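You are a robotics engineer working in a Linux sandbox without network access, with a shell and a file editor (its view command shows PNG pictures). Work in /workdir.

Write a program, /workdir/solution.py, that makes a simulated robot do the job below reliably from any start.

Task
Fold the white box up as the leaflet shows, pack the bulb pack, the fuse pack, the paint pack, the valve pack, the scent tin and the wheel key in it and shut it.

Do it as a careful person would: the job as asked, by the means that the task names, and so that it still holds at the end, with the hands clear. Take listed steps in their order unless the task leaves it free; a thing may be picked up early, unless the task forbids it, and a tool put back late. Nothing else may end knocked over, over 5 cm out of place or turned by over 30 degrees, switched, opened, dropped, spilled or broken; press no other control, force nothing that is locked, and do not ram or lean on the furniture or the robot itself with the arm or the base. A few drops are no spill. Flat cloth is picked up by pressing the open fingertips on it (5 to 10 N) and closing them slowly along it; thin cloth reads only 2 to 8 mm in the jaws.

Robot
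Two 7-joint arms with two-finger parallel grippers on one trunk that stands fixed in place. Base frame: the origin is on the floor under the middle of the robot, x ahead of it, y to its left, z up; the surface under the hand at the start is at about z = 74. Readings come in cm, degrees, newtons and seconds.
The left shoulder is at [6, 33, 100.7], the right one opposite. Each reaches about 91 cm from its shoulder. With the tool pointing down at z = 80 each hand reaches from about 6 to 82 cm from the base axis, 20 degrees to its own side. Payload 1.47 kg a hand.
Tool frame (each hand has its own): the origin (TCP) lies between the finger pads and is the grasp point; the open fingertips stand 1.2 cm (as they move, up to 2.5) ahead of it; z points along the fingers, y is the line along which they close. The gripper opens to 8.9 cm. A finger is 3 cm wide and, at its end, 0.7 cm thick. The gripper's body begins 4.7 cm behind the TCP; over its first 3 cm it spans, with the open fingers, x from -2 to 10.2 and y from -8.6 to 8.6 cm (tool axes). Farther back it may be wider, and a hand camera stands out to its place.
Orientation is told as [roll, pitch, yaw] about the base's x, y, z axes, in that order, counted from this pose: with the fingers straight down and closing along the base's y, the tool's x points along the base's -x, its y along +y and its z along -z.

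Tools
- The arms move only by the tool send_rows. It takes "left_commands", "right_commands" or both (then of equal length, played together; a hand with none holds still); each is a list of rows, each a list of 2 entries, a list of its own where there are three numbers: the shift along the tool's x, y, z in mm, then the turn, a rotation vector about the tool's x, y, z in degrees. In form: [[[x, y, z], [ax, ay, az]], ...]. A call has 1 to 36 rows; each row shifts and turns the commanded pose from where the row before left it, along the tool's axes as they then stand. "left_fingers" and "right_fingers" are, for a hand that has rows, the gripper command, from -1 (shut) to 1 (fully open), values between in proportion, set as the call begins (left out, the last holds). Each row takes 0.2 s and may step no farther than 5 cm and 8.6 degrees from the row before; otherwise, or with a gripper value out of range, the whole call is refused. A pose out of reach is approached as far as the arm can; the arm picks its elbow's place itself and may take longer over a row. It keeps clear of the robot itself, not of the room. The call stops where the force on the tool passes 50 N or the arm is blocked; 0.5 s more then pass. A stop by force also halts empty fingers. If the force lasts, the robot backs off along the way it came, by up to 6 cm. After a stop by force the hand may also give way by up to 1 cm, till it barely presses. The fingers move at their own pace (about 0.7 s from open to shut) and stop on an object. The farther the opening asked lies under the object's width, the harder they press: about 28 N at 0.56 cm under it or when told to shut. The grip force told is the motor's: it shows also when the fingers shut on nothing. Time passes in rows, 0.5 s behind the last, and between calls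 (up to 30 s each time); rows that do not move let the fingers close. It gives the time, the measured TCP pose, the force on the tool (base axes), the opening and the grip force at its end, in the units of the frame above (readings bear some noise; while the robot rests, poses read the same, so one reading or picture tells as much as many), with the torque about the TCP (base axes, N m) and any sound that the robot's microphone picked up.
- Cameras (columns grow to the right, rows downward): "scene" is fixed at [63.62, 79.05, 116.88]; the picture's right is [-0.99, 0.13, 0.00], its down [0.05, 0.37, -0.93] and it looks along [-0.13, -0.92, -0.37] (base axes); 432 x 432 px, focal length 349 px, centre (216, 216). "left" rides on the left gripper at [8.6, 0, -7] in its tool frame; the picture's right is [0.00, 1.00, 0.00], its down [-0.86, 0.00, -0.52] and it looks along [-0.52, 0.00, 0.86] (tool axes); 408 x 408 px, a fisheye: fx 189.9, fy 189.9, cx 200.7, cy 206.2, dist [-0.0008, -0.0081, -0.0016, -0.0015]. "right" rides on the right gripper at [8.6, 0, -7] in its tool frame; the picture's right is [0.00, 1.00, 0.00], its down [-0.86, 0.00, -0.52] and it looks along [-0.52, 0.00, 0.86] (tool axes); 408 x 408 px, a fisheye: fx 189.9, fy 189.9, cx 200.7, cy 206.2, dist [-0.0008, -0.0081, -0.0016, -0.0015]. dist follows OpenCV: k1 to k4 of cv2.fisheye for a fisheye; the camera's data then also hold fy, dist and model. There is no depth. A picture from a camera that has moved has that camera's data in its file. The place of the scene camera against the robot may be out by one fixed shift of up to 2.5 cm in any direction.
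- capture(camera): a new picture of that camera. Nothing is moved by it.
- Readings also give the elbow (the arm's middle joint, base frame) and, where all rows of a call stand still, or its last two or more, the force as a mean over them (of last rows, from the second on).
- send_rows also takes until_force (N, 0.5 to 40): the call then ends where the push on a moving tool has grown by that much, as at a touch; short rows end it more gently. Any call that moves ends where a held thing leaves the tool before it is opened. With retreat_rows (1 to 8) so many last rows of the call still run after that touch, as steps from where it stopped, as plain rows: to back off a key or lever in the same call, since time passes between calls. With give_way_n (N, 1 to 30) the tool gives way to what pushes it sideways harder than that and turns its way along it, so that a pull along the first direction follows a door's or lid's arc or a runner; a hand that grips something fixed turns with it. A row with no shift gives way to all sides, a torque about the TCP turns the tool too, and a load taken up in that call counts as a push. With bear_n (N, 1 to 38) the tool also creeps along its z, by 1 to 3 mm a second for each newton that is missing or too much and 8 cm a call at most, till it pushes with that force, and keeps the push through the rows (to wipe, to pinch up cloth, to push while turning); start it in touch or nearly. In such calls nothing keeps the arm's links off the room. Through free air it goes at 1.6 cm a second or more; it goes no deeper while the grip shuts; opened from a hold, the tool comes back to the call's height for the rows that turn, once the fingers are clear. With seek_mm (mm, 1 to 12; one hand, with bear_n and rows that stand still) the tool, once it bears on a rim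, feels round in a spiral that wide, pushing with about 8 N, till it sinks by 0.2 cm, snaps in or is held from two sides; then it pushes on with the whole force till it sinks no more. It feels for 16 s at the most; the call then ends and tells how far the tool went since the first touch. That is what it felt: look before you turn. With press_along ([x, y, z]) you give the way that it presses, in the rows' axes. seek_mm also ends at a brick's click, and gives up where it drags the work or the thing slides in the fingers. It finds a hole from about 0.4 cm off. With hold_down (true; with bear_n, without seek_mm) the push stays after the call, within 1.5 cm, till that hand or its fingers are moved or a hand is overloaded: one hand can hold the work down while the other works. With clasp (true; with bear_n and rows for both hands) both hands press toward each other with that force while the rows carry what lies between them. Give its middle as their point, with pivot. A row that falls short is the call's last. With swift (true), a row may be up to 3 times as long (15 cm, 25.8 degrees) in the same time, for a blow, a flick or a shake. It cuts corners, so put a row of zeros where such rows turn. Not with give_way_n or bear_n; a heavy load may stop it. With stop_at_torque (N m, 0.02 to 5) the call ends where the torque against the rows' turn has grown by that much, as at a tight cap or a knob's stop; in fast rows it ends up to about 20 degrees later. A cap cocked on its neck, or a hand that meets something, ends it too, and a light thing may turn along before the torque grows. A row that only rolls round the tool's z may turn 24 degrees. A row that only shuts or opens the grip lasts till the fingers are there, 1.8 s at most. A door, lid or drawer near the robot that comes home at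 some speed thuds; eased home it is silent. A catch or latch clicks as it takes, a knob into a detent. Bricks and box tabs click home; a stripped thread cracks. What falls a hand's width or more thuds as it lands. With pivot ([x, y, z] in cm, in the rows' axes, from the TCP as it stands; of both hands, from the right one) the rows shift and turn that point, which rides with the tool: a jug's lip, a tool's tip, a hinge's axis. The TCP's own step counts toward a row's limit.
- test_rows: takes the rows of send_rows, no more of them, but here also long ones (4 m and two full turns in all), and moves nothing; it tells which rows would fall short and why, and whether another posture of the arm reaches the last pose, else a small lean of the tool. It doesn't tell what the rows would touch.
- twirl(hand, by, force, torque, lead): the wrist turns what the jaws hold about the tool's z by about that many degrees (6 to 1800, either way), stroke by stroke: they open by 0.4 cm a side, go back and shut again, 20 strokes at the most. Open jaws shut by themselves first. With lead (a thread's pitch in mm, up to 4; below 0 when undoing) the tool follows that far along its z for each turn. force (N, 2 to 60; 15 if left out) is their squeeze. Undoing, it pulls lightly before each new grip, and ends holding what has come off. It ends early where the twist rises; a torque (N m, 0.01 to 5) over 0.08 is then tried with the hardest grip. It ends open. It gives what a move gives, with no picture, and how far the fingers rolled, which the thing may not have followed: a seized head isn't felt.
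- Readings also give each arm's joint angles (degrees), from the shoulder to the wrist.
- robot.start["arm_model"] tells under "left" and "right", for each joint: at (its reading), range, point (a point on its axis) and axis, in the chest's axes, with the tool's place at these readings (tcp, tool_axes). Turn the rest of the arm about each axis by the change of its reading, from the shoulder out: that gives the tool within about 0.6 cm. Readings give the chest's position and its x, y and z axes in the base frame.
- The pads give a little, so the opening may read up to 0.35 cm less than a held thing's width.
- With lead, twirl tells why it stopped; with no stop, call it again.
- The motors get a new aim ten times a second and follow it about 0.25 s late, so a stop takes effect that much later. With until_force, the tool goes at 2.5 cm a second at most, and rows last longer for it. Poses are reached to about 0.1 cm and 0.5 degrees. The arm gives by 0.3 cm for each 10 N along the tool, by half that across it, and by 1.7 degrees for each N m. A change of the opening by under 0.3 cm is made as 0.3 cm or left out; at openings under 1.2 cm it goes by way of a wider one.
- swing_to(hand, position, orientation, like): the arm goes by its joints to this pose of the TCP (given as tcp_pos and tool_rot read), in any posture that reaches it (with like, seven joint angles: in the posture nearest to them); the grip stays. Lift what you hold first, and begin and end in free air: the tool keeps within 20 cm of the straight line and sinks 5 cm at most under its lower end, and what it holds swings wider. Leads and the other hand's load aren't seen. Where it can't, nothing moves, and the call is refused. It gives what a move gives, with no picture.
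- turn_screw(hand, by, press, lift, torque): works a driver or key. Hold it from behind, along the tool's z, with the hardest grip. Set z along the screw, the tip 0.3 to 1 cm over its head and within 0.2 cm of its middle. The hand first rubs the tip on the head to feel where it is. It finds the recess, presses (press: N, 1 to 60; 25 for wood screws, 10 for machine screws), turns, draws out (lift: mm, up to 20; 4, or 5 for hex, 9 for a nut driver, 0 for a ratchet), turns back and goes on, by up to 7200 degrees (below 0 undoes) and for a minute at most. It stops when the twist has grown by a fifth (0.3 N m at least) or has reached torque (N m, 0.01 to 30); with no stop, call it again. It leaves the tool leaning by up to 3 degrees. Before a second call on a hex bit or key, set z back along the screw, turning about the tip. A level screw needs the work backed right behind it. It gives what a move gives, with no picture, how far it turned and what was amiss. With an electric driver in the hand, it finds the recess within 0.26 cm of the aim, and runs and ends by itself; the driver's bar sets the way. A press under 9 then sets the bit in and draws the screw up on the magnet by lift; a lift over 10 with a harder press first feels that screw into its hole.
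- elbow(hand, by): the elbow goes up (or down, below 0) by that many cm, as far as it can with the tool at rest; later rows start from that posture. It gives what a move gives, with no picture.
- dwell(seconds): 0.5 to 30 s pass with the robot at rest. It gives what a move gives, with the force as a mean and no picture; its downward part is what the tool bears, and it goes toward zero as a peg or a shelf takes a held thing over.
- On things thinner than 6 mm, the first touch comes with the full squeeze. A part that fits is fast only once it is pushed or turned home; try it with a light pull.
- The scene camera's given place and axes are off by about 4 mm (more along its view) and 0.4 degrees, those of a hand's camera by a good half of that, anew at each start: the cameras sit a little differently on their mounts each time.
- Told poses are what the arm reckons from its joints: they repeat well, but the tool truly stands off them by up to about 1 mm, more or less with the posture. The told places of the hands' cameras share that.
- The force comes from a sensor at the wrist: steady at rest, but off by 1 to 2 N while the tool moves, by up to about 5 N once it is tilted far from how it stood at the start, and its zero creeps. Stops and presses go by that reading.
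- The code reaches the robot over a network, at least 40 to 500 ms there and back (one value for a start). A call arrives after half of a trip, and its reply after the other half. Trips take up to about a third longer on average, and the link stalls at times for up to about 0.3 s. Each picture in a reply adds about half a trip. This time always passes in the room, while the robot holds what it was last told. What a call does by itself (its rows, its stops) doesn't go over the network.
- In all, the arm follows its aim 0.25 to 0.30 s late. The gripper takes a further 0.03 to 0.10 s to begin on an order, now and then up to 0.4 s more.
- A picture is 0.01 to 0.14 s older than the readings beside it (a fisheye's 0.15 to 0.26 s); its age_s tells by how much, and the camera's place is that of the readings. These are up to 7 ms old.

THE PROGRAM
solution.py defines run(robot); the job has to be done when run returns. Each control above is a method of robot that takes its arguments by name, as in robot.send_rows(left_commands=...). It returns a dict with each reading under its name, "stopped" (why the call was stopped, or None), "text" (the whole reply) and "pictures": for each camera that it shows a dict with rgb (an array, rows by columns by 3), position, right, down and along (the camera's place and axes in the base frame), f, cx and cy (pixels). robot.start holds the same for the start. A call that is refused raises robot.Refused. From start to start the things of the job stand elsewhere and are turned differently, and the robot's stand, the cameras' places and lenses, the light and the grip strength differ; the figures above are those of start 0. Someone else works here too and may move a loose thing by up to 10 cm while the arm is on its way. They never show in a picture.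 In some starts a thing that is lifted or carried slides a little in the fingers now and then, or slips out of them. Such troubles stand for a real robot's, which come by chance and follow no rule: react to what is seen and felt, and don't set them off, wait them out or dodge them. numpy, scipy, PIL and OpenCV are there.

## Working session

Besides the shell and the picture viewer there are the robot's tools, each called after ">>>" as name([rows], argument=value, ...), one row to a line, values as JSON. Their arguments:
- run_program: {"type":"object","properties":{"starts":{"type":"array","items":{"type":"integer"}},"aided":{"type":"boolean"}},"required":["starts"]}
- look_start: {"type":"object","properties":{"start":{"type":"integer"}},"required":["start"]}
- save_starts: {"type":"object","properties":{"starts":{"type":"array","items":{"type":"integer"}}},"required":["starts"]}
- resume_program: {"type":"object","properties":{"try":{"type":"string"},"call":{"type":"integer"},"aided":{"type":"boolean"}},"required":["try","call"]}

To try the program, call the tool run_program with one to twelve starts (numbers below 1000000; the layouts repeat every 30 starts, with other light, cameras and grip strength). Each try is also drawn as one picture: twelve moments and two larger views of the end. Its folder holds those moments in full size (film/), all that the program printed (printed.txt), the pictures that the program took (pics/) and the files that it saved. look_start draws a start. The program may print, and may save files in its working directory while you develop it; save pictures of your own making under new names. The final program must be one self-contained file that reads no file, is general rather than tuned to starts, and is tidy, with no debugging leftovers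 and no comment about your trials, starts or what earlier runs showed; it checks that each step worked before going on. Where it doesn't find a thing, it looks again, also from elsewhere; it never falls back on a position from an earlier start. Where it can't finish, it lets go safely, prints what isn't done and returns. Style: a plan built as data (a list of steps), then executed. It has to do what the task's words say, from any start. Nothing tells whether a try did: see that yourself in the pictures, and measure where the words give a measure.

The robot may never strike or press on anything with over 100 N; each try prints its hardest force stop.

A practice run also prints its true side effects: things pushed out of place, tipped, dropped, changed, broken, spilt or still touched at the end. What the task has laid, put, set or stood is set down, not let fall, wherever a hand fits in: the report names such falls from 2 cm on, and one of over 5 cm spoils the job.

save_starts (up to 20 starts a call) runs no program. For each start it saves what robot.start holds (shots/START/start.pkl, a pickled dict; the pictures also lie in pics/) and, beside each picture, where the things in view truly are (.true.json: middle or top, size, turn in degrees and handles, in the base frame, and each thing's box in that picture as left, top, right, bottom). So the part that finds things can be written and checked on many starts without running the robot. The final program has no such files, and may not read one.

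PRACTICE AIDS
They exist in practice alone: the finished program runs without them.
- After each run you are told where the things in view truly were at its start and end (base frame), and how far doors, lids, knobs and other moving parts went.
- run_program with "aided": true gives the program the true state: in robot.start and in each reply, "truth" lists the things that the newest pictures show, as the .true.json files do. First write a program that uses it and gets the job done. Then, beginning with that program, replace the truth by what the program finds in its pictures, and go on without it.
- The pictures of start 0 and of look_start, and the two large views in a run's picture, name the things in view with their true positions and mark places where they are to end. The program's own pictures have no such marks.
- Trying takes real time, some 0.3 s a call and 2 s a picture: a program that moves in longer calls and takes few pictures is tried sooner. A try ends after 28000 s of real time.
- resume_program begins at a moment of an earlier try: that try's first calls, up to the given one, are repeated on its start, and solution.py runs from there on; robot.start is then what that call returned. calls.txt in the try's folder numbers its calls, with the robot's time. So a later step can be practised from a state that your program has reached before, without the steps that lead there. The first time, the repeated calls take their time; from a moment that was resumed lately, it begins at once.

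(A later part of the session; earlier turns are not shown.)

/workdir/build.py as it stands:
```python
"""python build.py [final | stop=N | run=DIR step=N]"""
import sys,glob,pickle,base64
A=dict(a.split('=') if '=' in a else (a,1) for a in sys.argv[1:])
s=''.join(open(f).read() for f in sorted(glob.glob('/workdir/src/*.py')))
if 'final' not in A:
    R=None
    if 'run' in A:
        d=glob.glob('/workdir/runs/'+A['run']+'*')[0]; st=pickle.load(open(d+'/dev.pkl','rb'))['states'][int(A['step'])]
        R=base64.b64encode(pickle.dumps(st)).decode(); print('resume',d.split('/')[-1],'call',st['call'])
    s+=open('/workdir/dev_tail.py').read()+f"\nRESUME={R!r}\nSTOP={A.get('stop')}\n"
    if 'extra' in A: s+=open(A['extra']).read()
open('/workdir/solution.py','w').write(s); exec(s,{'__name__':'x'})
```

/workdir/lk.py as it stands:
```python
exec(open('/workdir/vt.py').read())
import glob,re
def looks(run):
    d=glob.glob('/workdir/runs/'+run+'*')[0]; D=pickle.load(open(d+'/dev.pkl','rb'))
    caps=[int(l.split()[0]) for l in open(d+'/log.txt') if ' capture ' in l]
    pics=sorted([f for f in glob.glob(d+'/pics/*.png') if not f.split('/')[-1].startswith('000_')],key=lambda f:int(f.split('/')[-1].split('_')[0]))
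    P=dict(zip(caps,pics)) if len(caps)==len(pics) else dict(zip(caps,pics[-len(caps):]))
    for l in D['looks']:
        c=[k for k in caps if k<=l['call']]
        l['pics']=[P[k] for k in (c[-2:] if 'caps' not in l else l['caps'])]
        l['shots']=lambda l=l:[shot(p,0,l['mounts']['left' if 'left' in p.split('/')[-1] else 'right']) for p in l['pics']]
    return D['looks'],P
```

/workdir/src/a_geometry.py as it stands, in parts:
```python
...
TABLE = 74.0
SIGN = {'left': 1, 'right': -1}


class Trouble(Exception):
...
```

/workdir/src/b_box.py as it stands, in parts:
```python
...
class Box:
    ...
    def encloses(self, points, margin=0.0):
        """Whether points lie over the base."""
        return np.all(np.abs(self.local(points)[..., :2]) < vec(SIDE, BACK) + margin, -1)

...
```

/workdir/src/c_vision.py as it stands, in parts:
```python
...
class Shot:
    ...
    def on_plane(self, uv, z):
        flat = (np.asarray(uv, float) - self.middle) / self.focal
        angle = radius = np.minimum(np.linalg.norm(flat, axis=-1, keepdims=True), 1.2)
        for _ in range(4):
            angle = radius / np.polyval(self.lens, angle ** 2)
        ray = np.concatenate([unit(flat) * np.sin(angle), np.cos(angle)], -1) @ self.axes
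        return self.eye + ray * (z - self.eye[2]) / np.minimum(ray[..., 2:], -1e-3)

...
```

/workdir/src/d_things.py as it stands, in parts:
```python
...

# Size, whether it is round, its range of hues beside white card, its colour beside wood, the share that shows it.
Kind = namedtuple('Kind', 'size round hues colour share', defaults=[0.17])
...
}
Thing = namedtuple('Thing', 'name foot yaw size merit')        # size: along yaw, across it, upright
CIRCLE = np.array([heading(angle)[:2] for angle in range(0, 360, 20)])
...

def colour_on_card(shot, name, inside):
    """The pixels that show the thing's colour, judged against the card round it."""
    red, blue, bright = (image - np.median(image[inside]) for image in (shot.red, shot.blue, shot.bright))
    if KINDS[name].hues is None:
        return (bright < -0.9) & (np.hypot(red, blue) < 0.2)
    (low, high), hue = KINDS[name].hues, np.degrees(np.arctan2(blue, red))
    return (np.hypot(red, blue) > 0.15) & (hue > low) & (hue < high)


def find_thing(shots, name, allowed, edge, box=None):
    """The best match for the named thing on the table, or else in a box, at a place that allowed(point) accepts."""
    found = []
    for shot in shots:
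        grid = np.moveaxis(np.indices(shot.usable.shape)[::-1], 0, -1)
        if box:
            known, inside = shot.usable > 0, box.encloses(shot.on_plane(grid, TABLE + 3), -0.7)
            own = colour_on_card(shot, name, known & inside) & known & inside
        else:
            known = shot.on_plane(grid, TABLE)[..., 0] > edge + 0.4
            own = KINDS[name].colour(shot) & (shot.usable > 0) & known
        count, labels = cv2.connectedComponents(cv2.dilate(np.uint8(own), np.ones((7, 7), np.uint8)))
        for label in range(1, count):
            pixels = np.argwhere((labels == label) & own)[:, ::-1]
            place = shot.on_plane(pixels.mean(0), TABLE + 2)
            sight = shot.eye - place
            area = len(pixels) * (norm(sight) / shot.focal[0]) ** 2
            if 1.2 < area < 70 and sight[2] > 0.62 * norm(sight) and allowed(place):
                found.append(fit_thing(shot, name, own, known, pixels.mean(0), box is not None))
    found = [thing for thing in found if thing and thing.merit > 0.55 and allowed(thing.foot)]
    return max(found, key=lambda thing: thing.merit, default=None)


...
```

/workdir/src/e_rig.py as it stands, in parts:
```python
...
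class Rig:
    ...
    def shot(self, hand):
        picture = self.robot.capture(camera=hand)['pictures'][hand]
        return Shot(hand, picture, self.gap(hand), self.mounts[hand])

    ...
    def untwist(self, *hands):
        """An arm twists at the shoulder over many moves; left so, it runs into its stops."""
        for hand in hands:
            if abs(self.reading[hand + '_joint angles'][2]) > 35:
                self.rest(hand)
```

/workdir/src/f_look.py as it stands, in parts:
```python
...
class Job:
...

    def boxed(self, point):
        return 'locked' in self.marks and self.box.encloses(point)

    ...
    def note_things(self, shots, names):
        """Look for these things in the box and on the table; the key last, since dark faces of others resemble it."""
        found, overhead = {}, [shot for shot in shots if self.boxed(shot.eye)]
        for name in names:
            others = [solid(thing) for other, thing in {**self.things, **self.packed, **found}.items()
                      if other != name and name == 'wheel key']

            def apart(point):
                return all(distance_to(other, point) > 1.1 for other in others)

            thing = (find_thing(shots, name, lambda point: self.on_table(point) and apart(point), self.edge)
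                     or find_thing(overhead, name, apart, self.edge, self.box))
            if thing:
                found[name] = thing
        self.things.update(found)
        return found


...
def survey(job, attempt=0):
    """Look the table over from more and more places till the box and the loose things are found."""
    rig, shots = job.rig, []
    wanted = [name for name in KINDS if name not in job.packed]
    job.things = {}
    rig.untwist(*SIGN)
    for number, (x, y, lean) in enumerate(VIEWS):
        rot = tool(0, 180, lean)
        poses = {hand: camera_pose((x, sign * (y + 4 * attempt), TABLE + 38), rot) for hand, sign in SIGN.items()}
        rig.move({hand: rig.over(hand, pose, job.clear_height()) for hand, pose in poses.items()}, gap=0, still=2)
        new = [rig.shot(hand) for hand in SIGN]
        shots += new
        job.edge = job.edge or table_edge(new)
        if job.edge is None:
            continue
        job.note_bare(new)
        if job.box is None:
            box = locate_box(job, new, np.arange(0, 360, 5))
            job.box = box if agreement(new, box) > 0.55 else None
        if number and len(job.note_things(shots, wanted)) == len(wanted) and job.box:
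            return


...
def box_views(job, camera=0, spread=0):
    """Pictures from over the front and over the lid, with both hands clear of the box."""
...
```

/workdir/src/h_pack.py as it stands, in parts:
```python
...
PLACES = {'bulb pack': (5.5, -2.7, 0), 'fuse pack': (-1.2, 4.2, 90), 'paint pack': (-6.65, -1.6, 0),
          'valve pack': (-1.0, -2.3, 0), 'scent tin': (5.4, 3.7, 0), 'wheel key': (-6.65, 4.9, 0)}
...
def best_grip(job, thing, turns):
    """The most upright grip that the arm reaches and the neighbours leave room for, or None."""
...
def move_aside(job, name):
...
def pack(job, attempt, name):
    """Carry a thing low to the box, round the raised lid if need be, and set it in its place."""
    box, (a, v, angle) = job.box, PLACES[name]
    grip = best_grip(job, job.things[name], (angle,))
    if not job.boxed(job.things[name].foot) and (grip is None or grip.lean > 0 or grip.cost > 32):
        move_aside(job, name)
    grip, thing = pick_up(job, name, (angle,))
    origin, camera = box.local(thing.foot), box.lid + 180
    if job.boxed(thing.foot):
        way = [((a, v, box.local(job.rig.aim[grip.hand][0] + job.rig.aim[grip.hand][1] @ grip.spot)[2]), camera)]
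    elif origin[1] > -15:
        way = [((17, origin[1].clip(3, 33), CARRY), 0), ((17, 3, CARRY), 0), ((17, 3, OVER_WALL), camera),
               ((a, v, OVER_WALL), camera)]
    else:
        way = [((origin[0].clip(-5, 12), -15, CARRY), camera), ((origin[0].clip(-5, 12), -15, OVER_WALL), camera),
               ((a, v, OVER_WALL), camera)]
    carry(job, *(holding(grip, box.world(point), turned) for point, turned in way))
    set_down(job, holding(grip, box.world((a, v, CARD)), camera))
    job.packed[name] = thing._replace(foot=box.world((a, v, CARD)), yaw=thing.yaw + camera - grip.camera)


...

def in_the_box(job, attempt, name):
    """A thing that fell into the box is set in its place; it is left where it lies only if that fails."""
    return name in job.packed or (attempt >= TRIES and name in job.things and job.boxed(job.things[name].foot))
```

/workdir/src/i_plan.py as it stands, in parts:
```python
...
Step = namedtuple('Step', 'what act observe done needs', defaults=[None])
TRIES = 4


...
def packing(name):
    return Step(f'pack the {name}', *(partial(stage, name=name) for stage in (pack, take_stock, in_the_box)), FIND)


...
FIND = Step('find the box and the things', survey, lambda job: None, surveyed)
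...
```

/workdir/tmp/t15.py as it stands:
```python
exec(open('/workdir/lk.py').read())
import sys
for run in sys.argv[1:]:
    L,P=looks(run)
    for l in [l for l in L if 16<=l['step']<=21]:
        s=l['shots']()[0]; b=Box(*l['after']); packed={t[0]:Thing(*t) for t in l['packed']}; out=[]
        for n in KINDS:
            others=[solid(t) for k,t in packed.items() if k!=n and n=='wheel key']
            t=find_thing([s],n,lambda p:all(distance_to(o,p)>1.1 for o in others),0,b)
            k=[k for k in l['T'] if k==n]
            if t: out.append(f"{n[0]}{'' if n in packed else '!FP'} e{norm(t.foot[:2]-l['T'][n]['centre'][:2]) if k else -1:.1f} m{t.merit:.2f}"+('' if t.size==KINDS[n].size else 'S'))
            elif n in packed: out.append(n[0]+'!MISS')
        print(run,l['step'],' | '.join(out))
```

View /workdir/tmp/m.png

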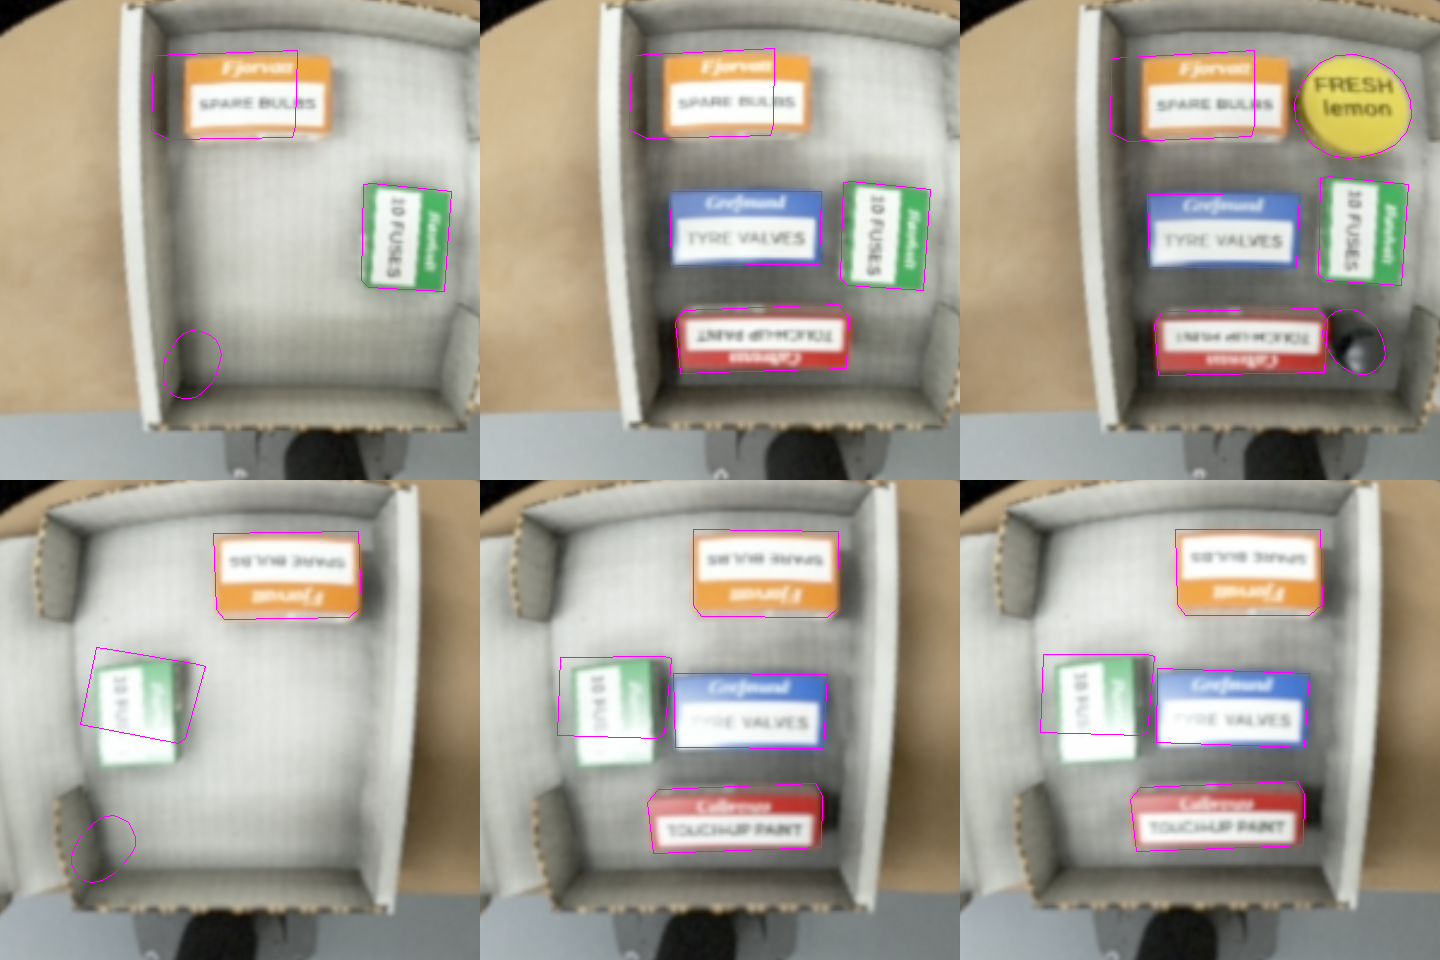

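```bash
cd /workdir && python - <<'E'
def sub(f, a, b):
    s = open('src/' + f).read(); assert s.count(a) == 1, (f, a, s.count(a)); open('src/' + f, 'w').write(s.replace(a, b))
s=open('src/d_things.py').read()
i,j=s.index('# Size, whether'),s.index('Thing = namedtuple')
s=s[:i]+'''def tinted(low, high, least):
    """A test for a range of hues of some strength, on a picture's tones as they stand beside the card's."""
    def test(red, blue, bright):
        hue = np.degrees(np.arctan2(blue, red))
        return (np.hypot(red, blue) > least) & (hue > low) & (hue < high)

    return test


Kind = namedtuple('Kind', 'size round on_card on_wood share', defaults=[0.17])     # share: of it that shows its colour
KINDS = {
    'bulb pack': Kind((6.2, 3.8, 3.4), False, tinted(-70, -25, 0.32),
                      lambda s: (s.red > 0.22) & (s.blue < -0.55 * s.red - 0.1)),
    'fuse pack': Kind((5.2, 4.0, 2.0), False, tinted(-175, -120, 0.08), lambda s: (s.red < -0.42) & (s.blue < 0.25)),
    'paint pack': Kind((8.4, 2.7, 2.7), False, tinted(-18, 25, 0.22),
                       lambda s: (s.red > 0.33) & (s.blue > -0.3 * s.red)),
    'valve pack': Kind((7.0, 3.6, 2.2), False, tinted(95, 145, 0.18), lambda s: (s.blue > 0.56) & (s.red < -0.3)),
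    'scent tin': Kind((5.2, 5.2, 2.7), True, tinted(-105, -73, 0.3), lambda s: (np.abs(s.red + 0.1) < 0.25)
                      & (s.bright > -0.2) & (s.red + 0.55 * s.blue < -0.16) & (s.blue < 0.1)),
    'wheel key': Kind((2.8, 2.8, 3.6), True, lambda red, blue, bright: (bright < -0.9) & (np.hypot(red, blue) < 0.2),
                      black_metal, 0.6),
}
'''+s[j:]
i,j=s.index('def colour_on_card'),s.index('def find_thing')
s=s[:i]+s[j:]
s=s.replace('''            known, inside = shot.usable > 0, box.encloses(shot.on_plane(grid, TABLE + 3), -0.7)
            own = colour_on_card(shot, name, known & inside) & known & inside
''','''            known = shot.usable > 0
            inside = known & box.encloses(shot.on_plane(grid, TABLE + 3), -0.7)
            own = inside & KINDS[name].on_card(*(t - np.median(t[inside]) for t in (shot.red, shot.blue, shot.bright)))
''').replace('KINDS[name].colour(shot)','KINDS[name].on_wood(shot)')
open('src/d_things.py','w').write(s)
E
python tmp/t15.py 049_start21 049_start28 | cut -c1-150 | head -11; python build.py
```

```text
049_start21 16 b e0.4 m1.00 | w!FP e32.0 m0.74
049_start21 17 b e0.3 m1.00 | f e0.1 m1.00 | w!FP e31.9 m0.85
049_start21 18 b e0.3 m1.00 | f e0.1 m1.00 | p e0.2 m0.98
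049_start21 19 b e0.4 m1.00 | f e0.1 m1.00 | p e0.2 m0.98 | v e0.0 m0.98
049_start21 20 b e0.3 m0.97 | f e0.2 m1.00 | p e0.2 m0.98 | v e0.1 m1.00 | s e0.1 m1.00
049_start21 21 b e0.3 m0.97 | f e0.2 m0.98 | p e0.2 m0.97 | v e0.1 m0.96 | s e0.2 m1.00 | w e0.2 m0.99
049_start28 16 b e0.3 m1.00 | w!FP e37.4 m0.68
049_start28 17 b e0.3 m1.00 | f e0.1 m1.00 | w!FP e37.2 m0.65
049_start28 18 b e0.3 m1.00 | f e0.1 m1.00 | p e0.1 m1.00
049_start28 19 b e0.3 m1.00 | f e0.1 m1.00 | p e0.1 m1.00 | v e0.1 m0.98
049_start28 20 b e0.3 m1.00 | f e0.1 m1.00 | p e0.1 m1.00 | v e0.1 m0.99
```

```bash
cd /workdir && python - <<'E'
def sub(f, a, b):
    s = open('src/' + f).read(); assert s.count(a) == 1, (f, a, s.count(a)); open('src/' + f, 'w').write(s.replace(a, b))
s=open('src/h_pack.py').read()
s=s[:s.index('\n\ndef in_the_box')]
open('src/h_pack.py','w').write(s)
sub('h_pack.py','''    box, (a, v, angle) = job.box, PLACES[name]
    grip = best_grip(job, job.things[name], (angle,))
    if not job.boxed(job.things[name].foot) and (grip is None or grip.lean > 0 or grip.cost > 32):
        move_aside(job, name)
''','''    box, (a, v, angle) = job.box, PLACES[name]
    grip, fallen_in = best_grip(job, job.things[name], (angle,)), job.boxed(job.things[name].foot)
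    if fallen_in and attempt == TRIES - 1:
        job.packed[name] = job.things.pop(name)
        return
    if not fallen_in and (grip is None or grip.lean > 0 or grip.cost > 32):
        move_aside(job, name)
''')
sub('i_plan.py','''*(partial(stage, name=name) for stage in (pack, take_stock, in_the_box)), FIND)''','''partial(pack, name=name), partial(take_stock, name=name),
                lambda job, attempt: name in job.packed, FIND)''')
sub('i_plan.py','TRIES = 4\n','')
sub('a_geometry.py',"SIGN = {'left': 1, 'right': -1}\n","SIGN = {'left': 1, 'right': -1}\nTRIES = 4\n")
sub('f_look.py','''    rig, shots = job.rig, []
''','''    rig, shots = job.rig, box_views(job, 15 * attempt) if 'locked' in job.marks else []
''')
sub('f_look.py','''    rig.untwist(*SIGN)
    for number''','''    rig.untwist(*SIGN)
    for number''')
sub('f_look.py','''    def boxed(self, point):
        return 'locked' in self.marks and self.box.encloses(point)''','''    def boxed(self, point, margin=0.0):
        return 'locked' in self.marks and self.box.encloses(point, margin)''')
sub('f_look.py','self.boxed(shot.eye)]','self.boxed(shot.eye, -1.5)]')
E
python build.py
```

```text
(no output)
```

>>> run_program(starts=[30,31,32,33,34,35,44,49], aided=true)

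```text
start 30: the program ran to its end; ended at 1193 s after 534 calls; force stops 0; side effects: none; picture: runs/052_start30/film.png
truly, at the start (base frame, cm): white box middle [56.6, -8.9, 74.1], turned -25.0 degrees; bulb pack middle [50.1, -35.8, 75.7], turned 9.0 degrees; white box inside top [56.7, -8.7, 74.3], turned -25.0 degrees; fuse pack middle [73.3, -42.0, 75.0], turned -138.0 degrees; paint pack middle [58.9, -40.0, 75.3], turned 77.0 degrees; valve pack middle [46.9, 16.1, 75.1], turned -67.0 degrees; scent tin middle [44.0, 29.5, 75.3], turned 1.0 degrees; wheel key middle [58.3, 26.6, 75.8], turned 89.0 degrees; white box left back ear middle [49.6, 5.9, 74.1], turned to 0.0 degrees (shut 90.0, open 0.0); white box left side middle [45.2, -3.6, 74.1], turned to 0.0 degrees (shut 90.0, open 0.0); white box left lid wing middle [54.8, 15.0, 74.1], turned to 0.0 degrees (shut 90.0, open 0.0); white box back wall middle [61.0, 0.7, 74.1], turned to -0.0 degrees (shut 90.0, open 0.0); white box lid middle [65.2, 9.9, 74.1], turned to 0.0 degrees (shut 90.0, open 0.0); white box left front ear middle [40.7, -13.4, 74.1], turned to -0.0 degrees (shut 90.0, open 0.0); white box lid flap middle [69.2, 18.6, 74.1], turned to 0.0 degrees (shut 90.0, open 0.0); white box front wall middle [52.2, -18.5, 74.1], turned to -0.0 degrees (shut 90.0, open 0.0)
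truly, at the end (base frame, cm): white box inside top [47.7, -9.0, 74.3], turned 0.0 degrees; white box wall top middle [47.7, -17.0, 79.0], turned to 89.0 degrees (shut 90.0, open 0.0); white box front wall middle [47.7, -17.4, 76.6], turned to 89.4 degrees (shut 90.0, open 0.0); white box inner wall middle [47.7, -16.6, 76.6], turned to 90.1 degrees (shut 90.0, open 0.0); white box lid flap middle [47.7, -16.2, 76.4], turned to 85.0 degrees (shut 90.0, open 0.0); white box lid middle [47.7, -8.5, 78.6], turned to 94.7 degrees (shut 90.0, open 0.0); white box left side middle [37.5, -9.2, 76.6], turned to 89.6 degrees (shut 90.0, open 0.0); white box right lid wing middle [57.3, -8.7, 76.8], turned to 93.2 degrees (shut 90.0, open 0.0); white box right side middle [57.9, -9.2, 76.6], turned to 89.6 degrees (shut 90.0, open 0.0); white box back wall middle [47.7, -0.9, 76.6], turned to 87.5 degrees (shut 90.0, open 0.0)
truly, parts that move: white box left back ear turns from 90 (shut) to 0 (open) degrees: 0 at the start, -8 to 145.6 on the way, 89.5 at the end; white box left side turns from 90 (shut) to 0 (open) degrees: 0 at the start, 0 to 138.4 on the way, 89.6 at the end; white box left lid wing turns from 90 (shut) to 0 (open) degrees: 0 at the start, 0 to 150.2 on the way, 89.6 at the end; white box back wall turns from 90 (shut) to 0 (open) degrees: -0 at the start, -1.3 to 90.5 on the way, 87.5 at the end; white box lid turns from 90 (shut) to 0 (open) degrees: 0 at the start, -1.5 to 94.7 on the way, 94.7 at the end; white box left front ear turns from 90 (shut) to 0 (open) degrees: -0 at the start, -8.1 to 137.4 on the way, 89.6 at the end; white box lid flap turns from 90 (shut) to 0 (open) degrees: 0 at the start, 0 to 102.2 on the way, 85 at the end;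 white box front wall turns from 90 (shut) to 0 (open) degrees: -0 at the start, -0 to 90.6 on the way, 89.4 at the end
ALL DONE t=1193 troubles 0

start 31: the program ran to its end; ended at 394 s after 146 calls; force stops 0; side effects: none; picture: runs/052_start31/film.png
truly, at the start (base frame, cm): white box middle [62.6, -14.9, 74.1], turned -6.0 degrees; bulb pack middle [80.9, -36.2, 75.7], turned -39.0 degrees; white box inside top [62.6, -14.8, 74.3], turned -6.0 degrees; fuse pack middle [68.1, -47.3, 75.0], turned 18.0 degrees; paint pack middle [52.2, -49.0, 75.3], turned 111.0 degrees; valve pack middle [57.4, 39.4, 75.1], turned -100.0 degrees; scent tin middle [81.6, 18.1, 75.3], turned -147.0 degrees; wheel key middle [48.2, 5.9, 75.8], turned -166.0 degrees; white box left lid wing middle [53.3, 7.1, 74.1], turned to 0.0 degrees (shut 90.0, open 0.0); white box left back ear middle [51.2, -3.2, 74.1], turned to 0.0 degrees (shut 90.0, open 0.0); white box lid flap middle [65.8, 15.1, 74.1], turned to 0.0 degrees (shut 90.0, open 0.0); white box left front ear middle [49.0, -24.3, 74.1], turned to -0.0 degrees (shut 90.0, open 0.0); white box lid middle [64.8, 5.6, 74.1], turned to 0.0 degrees (shut 90.0, open 0.0); white box left side middle [50.1, -13.6, 74.1], turned to 0.0 degrees (shut 90.0, open 0.0); white box back wall middle [63.7, -4.4, 74.1], turned to -0.0 degrees (shut 90.0, open 0.0); white box wall top middle [61.2, -28.2, 74.1], turned to -0.0 degrees (shut 90.0, open 0.0)
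truly, at the end (base frame, cm): white box middle [52.4, -8.8, 74.2], turned 0.0 degrees; bulb pack middle [80.9, -36.2, 75.7], turned -39.0 degrees; white box inside top [52.4, -8.6, 74.3], turned 0.0 degrees; fuse pack middle [68.1, -47.3, 75.0], turned 18.0 degrees; paint pack middle [52.2, -49.0, 75.3], turned 111.0 degrees; valve pack middle [57.4, 39.4, 75.1], turned -100.0 degrees; scent tin middle [81.6, 18.1, 75.3], turned -147.0 degrees; wheel key middle [49.9, 40.7, 75.8], turned -122.0 degrees; white box left front ear middle [41.6, -19.5, 76.5], turned to -0.9 degrees (shut 90.0, open 0.0); white box lid flap middle [52.6, 21.4, 74.2], turned to 0.0 degrees (shut 90.0, open 0.0); white box wall top middle [52.3, -22.1, 74.2], turned to -0.0 degrees (shut 90.0, open 0.0); white box front wall middle [52.3, -19.4, 74.2], turned to 0.0 degrees (shut 90.0, open 0.0); white box inner wall middle [52.3, -24.8, 74.2], turned to -0.0 degrees (shut 90.0, open 0.0); white box left side middle [41.7, -8.7, 76.5], turned to 76.1 degrees (shut 90.0, open 0.0); white box left lid wing middle [41.0, 12.2, 74.2], turned to 0.0 degrees (shut 90.0, open 0.0); white box lid middle [52.5, 11.8, 74.1], turned to 0.0 degrees (shut 90.0, open 0.0)
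truly, parts that move: white box left lid wing turns from 90 (shut) to 0 (open) degrees: 0 at the start, 0 to 0 on the way, 0 at the end; white box left back ear turns from 90 (shut) to 0 (open) degrees: 0 at the start, -10.2 to 142.1 on the way, 82.1 at the end; white box lid flap turns from 90 (shut) to 0 (open) degrees: 0 at the start, 0 to 0 on the way, 0 at the end; white box left front ear turns from 90 (shut) to 0 (open) degrees: -0 at the start, -10.3 to -0 on the way, -0.9 at the end; white box lid turns from 90 (shut) to 0 (open) degrees: 0 at the start, 0 to 0 on the way, 0 at the end; white box left side turns from 90 (shut) to 0 (open) degrees: 0 at the start, 0 to 139.4 on the way, 76.1 at the end; white box back wall turns from 90 (shut) to 0 (open) degrees: -0 at the start, -0 to 14.2 on the way, -0 at the end; white box wall top turns from 90 (shut) to 0 (open) degrees: -0 at the start, -0 to -0 on the way, -0 at the end
FAILED at 5 turn the back ears in t=394 troubles 0

start 32: the program ran to its end; ended at 1317 s after 496 calls; force stops 0; side effects: none; picture: runs/052_start32/film.png
truly, at the start (base frame, cm): white box middle [60.8, 14.3, 74.1], turned 160.0 degrees; bulb pack middle [76.1, -24.9, 75.7], turned -33.0 degrees; white box inside top [60.7, 14.2, 74.3], turned 160.0 degrees; fuse pack middle [48.9, -29.3, 75.0], turned 179.0 degrees; paint pack middle [62.6, -38.9, 75.3], turned -169.0 degrees; valve pack middle [80.5, 35.4, 75.1], turned -160.0 degrees; scent tin middle [48.5, 38.4, 75.3], turned 30.0 degrees; wheel key middle [50.9, 46.3, 75.8], turned 175.0 degrees; white box right side middle [48.9, 18.6, 74.1], turned to 0.0 degrees (shut 90.0, open 0.0); white box right front ear middle [52.6, 28.7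, 74.1], turned to -0.0 degrees (shut 90.0, open 0.0); white box right back ear middle [45.4, 8.7, 74.1], turned to 0.0 degrees (shut 90.0, open 0.0); white box front wall middle [64.3, 24.3, 74.1], turned to -0.0 degrees (shut 90.0, open 0.0); white box wall top middle [65.2, 26.9, 74.1], turned to -0.0 degrees (shut 90.0, open 0.0); white box inner wall middle [66.1, 29.4, 74.1], turned to 0.0 degrees (shut 90.0, open 0.0); white box lid flap middle [50.6, -14.1, 74.1], turned to 0.0 degrees (shut 90.0, open 0.0); white box back wall middle [57.2, 4.4, 74.1], turned to -0.0 degrees (shut 90.0, open 0.0)
truly, at the end (base frame, cm): white box inside top [52.8, 8.8, 74.3], turned 180.0 degrees; white box wall top middle [52.8, 16.9, 79.0], turned to 88.8 degrees (shut 90.0, open 0.0); white box front wall middle [52.8, 17.2, 76.6], turned to 89.4 degrees (shut 90.0, open 0.0); white box inner wall middle [52.8, 16.5, 76.6], turned to 90.4 degrees (shut 90.0, open 0.0); white box lid flap middle [52.8, 16.0, 76.3], turned to 84.8 degrees (shut 90.0, open 0.0); white box lid middle [52.8, 8.3, 78.6], turned to 94.9 degrees (shut 90.0, open 0.0); white box right side middle [42.6, 9.1, 76.6], turned to 89.6 degrees (shut 90.0, open 0.0); white box left lid wing middle [62.4, 8.5, 76.8], turned to 93.1 degrees (shut 90.0, open 0.0); white box left side middle [62.9, 9.0, 76.6], turned to 89.6 degrees (shut 90.0, open 0.0); white box back wall middle [52.7, 0.8, 76.6], turned to 87.5 degrees (shut 90.0, open 0.0)
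truly, parts that move: white box right side turns from 90 (shut) to 0 (open) degrees: 0 at the start, 0 to 137.5 on the way, 89.6 at the end; white box right front ear turns from 90 (shut) to 0 (open) degrees: -0 at the start, -6.4 to 137.7 on the way, 89.6 at the end; white box right back ear turns from 90 (shut) to 0 (open) degrees: 0 at the start, -6.4 to 143.6 on the way, 89.5 at the end; white box front wall turns from 90 (shut) to 0 (open) degrees: -0 at the start, -0 to 90.6 on the way, 89.4 at the end; white box wall top turns from 90 (shut) to 0 (open) degrees: -0 at the start, -0 to 97.8 on the way, 88.8 at the end; white box inner wall turns from 90 (shut) to 0 (open) degrees: 0 at the start, 0 to 109.2 on the way, 90.4 at the end; white box lid flap turns from 90 (shut) to 0 (open) degrees: 0 at the start, 0 to 103.8 on the way, 84.8 at the end; white box back wall turns from 90 (shut) to 0 (open) degrees: -0 at the start, -0 to 90.5 on the way, 87.5 at the end
ALL DONE t=1317 troubles 0

start 33: the program ran to its end; ended at 1129 s after 519 calls; force stops 0; side effects: none; picture: runs/052_start33/film.png
truly, at the start (base frame, cm): white box middle [64.6, -5.6, 74.1], turned 15.0 degrees; bulb pack middle [55.4, -37.5, 75.7], turned 102.0 degrees; white box inside top [64.6, -5.4, 74.3], turned 15.0 degrees; fuse pack middle [68.3, -33.9, 75.0], turned -54.0 degrees; paint pack middle [84.5, -22.2, 75.3], turned 15.0 degrees; valve pack middle [72.8, 37.0, 75.1], turned 16.0 degrees; scent tin middle [59.4, 33.1, 75.3], turned -167.0 degrees; wheel key middle [51.3, 43.5, 75.8], turned -65.0 degrees; white box left lid wing middle [47.9, 11.6, 74.1], turned to 0.0 degrees (shut 90.0, open 0.0); white box lid flap middle [56.6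, 23.6, 74.1], turned to 0.0 degrees (shut 90.0, open 0.0); white box lid middle [59.2, 14.3, 74.1], turned to 0.0 degrees (shut 90.0, open 0.0); white box left back ear middle [49.7, 1.3, 74.1], turned to 0.0 degrees (shut 90.0, open 0.0); white box back wall middle [61.8, 4.6, 74.1], turned to -0.0 degrees (shut 90.0, open 0.0); white box right lid wing middle [70.2, 17.7, 74.1], turned to 0.0 degrees (shut 90.0, open 0.0); white box left side middle [52.5, -8.9, 74.1], turned to 0.0 degrees (shut 90.0, open 0.0)
truly, at the end (base frame, cm): white box inside top [57.8, -8.9, 74.3], turned 0.0 degrees; white box wall top middle [57.9, -16.9, 79.0], turned to 88.7 degrees (shut 90.0, open 0.0); white box front wall middle [57.9, -17.3, 76.6], turned to 89.4 degrees (shut 90.0, open 0.0); white box left side middle [47.7, -9.1, 76.6], turned to 89.6 degrees (shut 90.0, open 0.0); white box inner wall middle [57.9, -16.6, 76.6], turned to 90.4 degrees (shut 90.0, open 0.0); white box left lid wing middle [48.1, -8.7, 76.8], turned to 90.0 degrees (shut 90.0, open 0.0); white box lid flap middle [57.9, -16.1, 76.4], turned to 85.0 degrees (shut 90.0, open 0.0); white box lid middle [57.8, -8.4, 78.6], turned to 94.7 degrees (shut 90.0, open 0.0); white box back wall middle [57.8, -0.8, 76.6], turned to 87.5 degrees (shut 90.0, open 0.0); white box right lid wing middle [67.5, -8.6, 76.8], turned to 91.7 degrees (shut 90.0, open 0.0); white box right side middle [68.0, -9.0, 76.6], turned to 89.6 degrees (shut 90.0, open 0.0)
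truly, parts that move: white box left lid wing turns from 90 (shut) to 0 (open) degrees: 0 at the start, 0 to 150.6 on the way, 90 at the end; white box lid flap turns from 90 (shut) to 0 (open) degrees: 0 at the start, 0 to 106.1 on the way, 85 at the end; white box lid turns from 90 (shut) to 0 (open) degrees: 0 at the start, -1.4 to 94.7 on the way, 94.7 at the end; white box left back ear turns from 90 (shut) to 0 (open) degrees: 0 at the start, -9.6 to 143.4 on the way, 89.5 at the end; white box back wall turns from 90 (shut) to 0 (open) degrees: -0 at the start, -1.5 to 90.5 on the way, 87.5 at the end; white box right lid wing turns from 90 (shut) to 0 (open) degrees: 0 at the start, 0 to 154.2 on the way, 91.7 at the end; white box left side turns from 90 (shut) to 0 (open) degrees: 0 at the start, 0 to 139.1 on the way, 89.6 at the end; white box right back ear turns from 90 (shut) to 0 (open) degrees: 0 at the start, -6.4 to 143.6 on the way, 89.5 at the end
ALL DONE t=1128 troubles 1

start 34: the program ran to its end; ended at 1054 s after 481 calls; force stops 0; side effects: none; picture: runs/052_start34/film.png
truly, at the start (base frame, cm): white box middle [55.6, -17.9, 74.1], turned 2.0 degrees; bulb pack middle [65.3, -46.1, 75.7], turned 78.0 degrees; white box inside top [55.6, -17.8, 74.3], turned 2.0 degrees; fuse pack middle [54.6, -50.1, 75.0], turned 64.0 degrees; paint pack middle [40.7, -52.1, 75.3], turned 60.0 degrees; valve pack middle [74.1, 22.4, 75.1], turned 137.0 degrees; scent tin middle [54.4, 23.7, 75.3], turned -152.0 degrees; wheel key middle [70.5, 36.3, 75.8], turned 120.0 degrees; white box inner wall middle [56.2, -33.9, 74.1], turned to 0.0 degrees (shut 90.0, open 0.0); white box wall top middle [56.1, -31.2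, 74.1], turned to -0.0 degrees (shut 90.0, open 0.0); white box front wall middle [56.0, -28.5, 74.1], turned to -0.0 degrees (shut 90.0, open 0.0); white box lid flap middle [54.5, 12.3, 74.1], turned to 0.0 degrees (shut 90.0, open 0.0); white box left front ear middle [43.5, -29.1, 74.1], turned to -0.0 degrees (shut 90.0, open 0.0); white box right front ear middle [68.5, -28.2, 74.1], turned to -0.0 degrees (shut 90.0, open 0.0); white box left lid wing middle [43.3, 2.6, 74.1], turned to 0.0 degrees (shut 90.0, open 0.0); white box lid middle [54.9, 2.7, 74.1], turned to 0.0 degrees (shut 90.0, open 0.0)
truly, at the end (base frame, cm): white box inside top [47.8, -8.9, 74.3], turned 0.0 degrees; white box wall top middle [47.8, -16.9, 79.0], turned to 88.1 degrees (shut 90.0, open 0.0); white box front wall middle [47.8, -17.2, 76.6], turned to 89.4 degrees (shut 90.0, open 0.0); white box inner wall middle [47.8, -16.5, 76.6], turned to 91.0 degrees (shut 90.0, open 0.0); white box lid flap middle [47.8, -16.1, 76.4], turned to 85.6 degrees (shut 90.0, open 0.0); white box lid middle [47.8, -8.4, 78.7], turned to 94.2 degrees (shut 90.0, open 0.0); white box left side middle [37.6, -9.0, 76.6], turned to 89.5 degrees (shut 90.0, open 0.0); white box right lid wing middle [57.5, -8.6, 76.8], turned to 90.3 degrees (shut 90.0, open 0.0); white box right side middle [58.0, -9.0, 76.6], turned to 89.5 degrees (shut 90.0, open 0.0); white box back wall middle [47.8, -0.8, 76.6], turned to 88.0 degrees (shut 90.0, open 0.0)
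truly, parts that move: white box inner wall turns from 90 (shut) to 0 (open) degrees: 0 at the start, 0 to 108.8 on the way, 91 at the end; white box wall top turns from 90 (shut) to 0 (open) degrees: -0 at the start, -0 to 98.4 on the way, 88.1 at the end; white box front wall turns from 90 (shut) to 0 (open) degrees: -0 at the start, -0 to 90.6 on the way, 89.4 at the end; white box lid flap turns from 90 (shut) to 0 (open) degrees: 0 at the start, 0 to 105 on the way, 85.6 at the end; white box left front ear turns from 90 (shut) to 0 (open) degrees: -0 at the start, -6 to 141.7 on the way, 89.6 at the end; white box right front ear turns from 90 (shut) to 0 (open) degrees: -0 at the start, -11.6 to 138.8 on the way, 89.6 at the end; white box left lid wing turns from 90 (shut) to 0 (open) degrees: 0 at the start, 0 to 149.7 on the way, 89.4 at the end; white box lid turns from 90 (shut) to 0 (open) degrees: 0 at the start, -1.5 to 94.2 on the way, 94.2 at the end
ALL DONE t=1054 troubles 1

start 35: the program ran to its end; ended at 1563 s after 602 calls; force stops 1, the hardest at 50 N; side effects: none; picture: runs/052_start35/film.png
truly, at the start (base frame, cm): white box middle [54.5, -8.8, 74.1], turned 37.0 degrees; bulb pack middle [44.7, -30.1, 75.7], turned 22.0 degrees; white box inside top [54.4, -8.7, 74.3], turned 37.0 degrees; fuse pack middle [60.0, -41.8, 75.0], turned 37.0 degrees; paint pack middle [57.2, -55.0, 75.3], turned -41.0 degrees; valve pack middle [66.1, 24.3, 75.1], turned 74.0 degrees; scent tin middle [41.2, 27.3, 75.3], turned -169.0 degrees; wheel key middle [52.1, 25.9, 75.8], turned -17.0 degrees; white box lid middle [42.1, 7.7, 74.1], turned to -0.0 degrees (shut 90.0, open 0.0); white box right lid wing middle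 [51.1, 14.9, 74.1], turned to 0.0 degrees (shut 90.0, open 0.0); white box lid flap middle [36.3, 15.4, 74.1], turned to 0.0 degrees (shut 90.0, open 0.0); white box back wall middle [48.1, -0.3, 74.1], turned to -0.0 degrees (shut 90.0, open 0.0); white box right back ear middle [58.2, 7.1, 74.1], turned to 0.0 degrees (shut 90.0, open 0.0); white box left lid wing middle [32.7, 1.0, 74.1], turned to 0.0 degrees (shut 90.0, open 0.0); white box left side middle [44.4, -16.4, 74.1], turned to 0.0 degrees (shut 90.0, open 0.0); white box left front ear middle [50.9, -24.9, 74.1], turned to -0.0 degrees (shut 90.0, open 0.0)
truly, at the end (base frame, cm): white box inside top [48.0, -8.8, 74.3], turned 0.0 degrees; white box wall top middle [47.9, -16.8, 79.0], turned to 88.8 degrees (shut 90.0, open 0.0); white box front wall middle [47.9, -17.1, 76.6], turned to 89.4 degrees (shut 90.0, open 0.0); white box inner wall middle [47.9, -16.4, 76.6], turned to 90.4 degrees (shut 90.0, open 0.0); white box lid flap middle [47.9, -16.0, 76.4], turned to 85.1 degrees (shut 90.0, open 0.0); white box lid middle [48.0, -8.3, 78.6], turned to 94.6 degrees (shut 90.0, open 0.0); white box left side middle [37.8, -8.9, 76.6], turned to 89.6 degrees (shut 90.0, open 0.0); white box right lid wing middle [57.7, -8.6, 76.8], turned to 88.9 degrees (shut 90.0, open 0.0); white box right side middle [58.1, -9.0, 76.6], turned to 89.6 degrees (shut 90.0, open 0.0); white box back wall middle [48.0, -0.7, 76.6], turned to 87.6 degrees (shut 90.0, open 0.0)
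truly, parts that move: white box lid turns from 90 (shut) to 0 (open) degrees: -0 at the start, -1.5 to 94.6 on the way, 94.6 at the end; white box right lid wing turns from 90 (shut) to 0 (open) degrees: 0 at the start, 0 to 149.3 on the way, 88.9 at the end; white box lid flap turns from 90 (shut) to 0 (open) degrees: 0 at the start, 0 to 105.1 on the way, 85.1 at the end; white box back wall turns from 90 (shut) to 0 (open) degrees: -0 at the start, -1.3 to 90.5 on the way, 87.6 at the end; white box right back ear turns from 90 (shut) to 0 (open) degrees: 0 at the start, -7.6 to 143.2 on the way, 89.4 at the end; white box left lid wing turns from 90 (shut) to 0 (open) degrees: 0 at the start, 0 to 151 on the way, 89.8 at the end; white box left side turns from 90 (shut) to 0 (open) degrees: 0 at the start, 0 to 141.7 on the way, 89.6 at the end; white box left front ear turns from 90 (shut) to 0 (open) degrees: -0 at the start, -15 to 140.4 on the way, 89.6 at the end
ALL DONE t=1562 troubles 2

start 44: the program ran to its end; ended at 470 s after 164 calls; force stops 0; side effects: none; picture: runs/052_start44/film.png
truly, at the start (base frame, cm): white box middle [50.1, 5.3, 74.1], turned 178.0 degrees; bulb pack middle [66.3, -34.0, 75.7], turned -81.0 degrees; white box inside top [50.1, 5.1, 74.3], turned 178.0 degrees; fuse pack middle [52.0, -43.1, 75.0], turned -97.0 degrees; paint pack middle [40.9, -45.3, 75.3], turned 106.0 degrees; valve pack middle [43.5, 29.8, 75.1], turned -173.0 degrees; scent tin middle [57.1, 46.4, 75.3], turned 168.0 degrees; wheel key middle [37.7, 37.2, 75.8], turned -81.0 degrees; white box lid flap middle [49.2, -25.0, 74.1], turned to 0.0 degrees (shut 90.0, open 0.0); white box lid middle [49.5, -15.4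, 74.1], turned to 0.0 degrees (shut 90.0, open 0.0); white box left lid wing middle [61.1, -16.0, 74.1], turned to 0.0 degrees (shut 90.0, open 0.0); white box right front ear middle [37.9, 16.4, 74.1], turned to -0.0 degrees (shut 90.0, open 0.0); white box front wall middle [50.4, 15.8, 74.1], turned to -0.0 degrees (shut 90.0, open 0.0); white box wall top middle [50.5, 18.6, 74.1], turned to -0.0 degrees (shut 90.0, open 0.0); white box inner wall middle [50.6, 21.3, 74.1], turned to 0.0 degrees (shut 90.0, open 0.0); white box right side middle [37.6, 5.6, 74.1], turned to 0.0 degrees (shut 90.0, open 0.0)
truly, at the end (base frame, cm): white box middle [37.7, 9.2, 74.1], turned 179.0 degrees; bulb pack middle [66.3, -34.0, 75.7], turned -81.0 degrees; white box inside top [37.7, 9.0, 74.3], turned 179.0 degrees; fuse pack middle [52.0, -43.1, 75.0], turned -97.0 degrees; paint pack middle [40.9, -45.3, 75.3], turned 106.0 degrees; valve pack middle [46.3, 42.3, 75.1], turned -167.0 degrees; scent tin middle [57.1, 46.4, 75.3], turned 168.0 degrees; wheel key middle [36.3, 42.5, 75.8], turned -75.0 degrees; white box left front ear middle [48.6, 19.8, 76.5], turned to -1.0 degrees (shut 90.0, open 0.0); white box left side middle [48.5, 9.1, 76.5], turned to 75.4 degrees (shut 90.0, open 0.0); white box lid flap middle [37.4, -21.0, 74.4], turned to 0.1 degrees (shut 90.0, open 0.0); white box wall top middle [37.8, 22.5, 74.2], turned to -0.0 degrees (shut 90.0, open 0.0); white box front wall middle [37.8, 19.8, 74.2], turned to 0.1 degrees (shut 90.0, open 0.0); white box inner wall middle [37.8, 25.2, 74.2], turned to -0.0 degrees (shut 90.0, open 0.0); white box left lid wing middle [49.0, -11.9, 74.4], turned to 1.4 degrees (shut 90.0, open 0.0); white box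 lid middle [37.5, -11.4, 74.3], turned to -1.0 degrees (shut 90.0, open 0.0)
truly, parts that move: white box lid flap turns from 90 (shut) to 0 (open) degrees: 0 at the start, 0 to 0.1 on the way, 0.1 at the end; white box lid turns from 90 (shut) to 0 (open) degrees: 0 at the start, -1 to 0 on the way, -1 at the end; white box left lid wing turns from 90 (shut) to 0 (open) degrees: 0 at the start, 0 to 1.5 on the way, 1.4 at the end; white box right front ear turns from 90 (shut) to 0 (open) degrees: -0 at the start, -9 to -0 on the way, -0.8 at the end; white box front wall turns from 90 (shut) to 0 (open) degrees: -0 at the start, -0 to 2.3 on the way, 0.1 at the end; white box wall top turns from 90 (shut) to 0 (open) degrees: -0 at the start, -0 to -0 on the way, -0 at the end; white box inner wall turns from 90 (shut) to 0 (open) degrees: 0 at the start, 0 to 0 on the way, -0 at the end; white box right side turns from 90 (shut) to 0 (open) degrees: 0 at the start, 0 to 138.8 on the way, 75 at the end
FAILED at 5 turn the back ears in t=470 troubles 0

start 49: the program ran to its end; ended at 461 s after 181 calls; force stops 0; side effects: none; picture: runs/052_start49/film.png
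truly, at the start (base frame, cm): white box middle [46.3, 3.4, 74.1], turned 25.0 degrees; bulb pack middle [54.0, -30.8, 75.7], turned 76.0 degrees; white box inside top [46.2, 3.6, 74.3], turned 25.0 degrees; fuse pack middle [63.4, -30.5, 75.0], turned -142.0 degrees; paint pack middle [43.9, -29.4, 75.3], turned 114.0 degrees; valve pack middle [77.3, 48.8, 75.1], turned 103.0 degrees; scent tin middle [44.2, 53.0, 75.3], turned -117.0 degrees; wheel key middle [43.4, 40.2, 75.8], turned 105.0 degrees; white box left front ear middle [39.6, -11.7, 74.1], turned to -0.0 degrees (shut 90.0, open 0.0); white box wall top middle [52.0, -8.6, 74.1], turned to -0.0 degrees (shut 90.0, open 0.0); white box inner wall middle [53.2, -11.0, 74.1], turned to -0.0 degrees (shut 90.0, open 0.0); white box front wall middle [50.8, -6.1, 74.1], turned to -0.0 degrees (shut 90.0, open 0.0); white box right lid wing middle [47.8, 27.3, 74.1], turned to 0.0 degrees (shut 90.0, open 0.0); white box lid middle [37.5, 22.1, 74.1], turned to -0.0 degrees (shut 90.0, open 0.0); white box left side middle [35.0, -2.0, 74.1], turned to 0.0 degrees (shut 90.0, open 0.0); white box lid flap middle [33.3, 30.7, 74.1], turned to 0.0 degrees (shut 90.0, open 0.0)
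truly, at the end (base frame, cm): white box middle [37.5, -9.2, 74.1], turned 0.0 degrees; bulb pack middle [56.5, -42.1, 75.7], turned 80.0 degrees; white box inside top [37.5, -9.1, 74.3], turned 0.0 degrees; fuse pack middle [63.4, -30.5, 75.0], turned -142.0 degrees; paint pack middle [43.5, -43.0, 75.3], turned 165.0 degrees; valve pack middle [77.3, 48.8, 75.1], turned 103.0 degrees; scent tin middle [44.2, 53.0, 75.3], turned -117.0 degrees; wheel key middle [43.4, 40.2, 75.8], turned 105.0 degrees; white box right front ear middle [48.2, -19.9, 76.5], turned to -0.9 degrees (shut 90.0, open 0.0); white box right side middle [48.2, -9.2, 76.5], turned to 78.6 degrees (shut 90.0, open 0.0); white box wall top middle [37.6, -22.6, 74.2], turned to -0.0 degrees (shut 90.0, open 0.0); white box lid flap middle [37.4, 21.0, 74.2], turned to 0.0 degrees (shut 90.0, open 0.0); white box front wall middle [37.6, -19.8, 74.2], turned to 0.1 degrees (shut 90.0, open 0.0); white box inner wall middle [37.6, -25.2, 74.2], turned to -0.0 degrees (shut 90.0, open 0.0); white box right lid wing middle [49.0, 11.8, 74.2], turned to 1.4 degrees (shut 90.0, open 0.0); white box lid middle [37.4, 11.4, 74.2], turned to -1.0 degrees (shut 90.0, open 0.0)
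truly, parts that move: white box left front ear turns from 90 (shut) to 0 (open) degrees: -0 at the start, -6.8 to -0 on the way, -1 at the end; white box wall top turns from 90 (shut) to 0 (open) degrees: -0 at the start, -0 to -0 on the way, -0 at the end; white box inner wall turns from 90 (shut) to 0 (open) degrees: -0 at the start, -0 to -0 on the way, -0 at the end; white box front wall turns from 90 (shut) to 0 (open) degrees: -0 at the start, -0 to 2.2 on the way, 0.1 at the end; white box right lid wing turns from 90 (shut) to 0 (open) degrees: 0 at the start, 0 to 1.5 on the way, 1.4 at the end; white box lid turns from 90 (shut) to 0 (open) degrees: -0 at the start, -1 to -0 on the way, -1 at the end; white box left side turns from 90 (shut) to 0 (open) degrees: 0 at the start, 0 to 137.8 on the way, 75.5 at the end; white box lid flap turns from 90 (shut) to 0 (open) degrees: 0 at the start, 0 to 0.1 on the way, 0 at the end
FAILED at 5 turn the back ears in t=460 troubles 0
```

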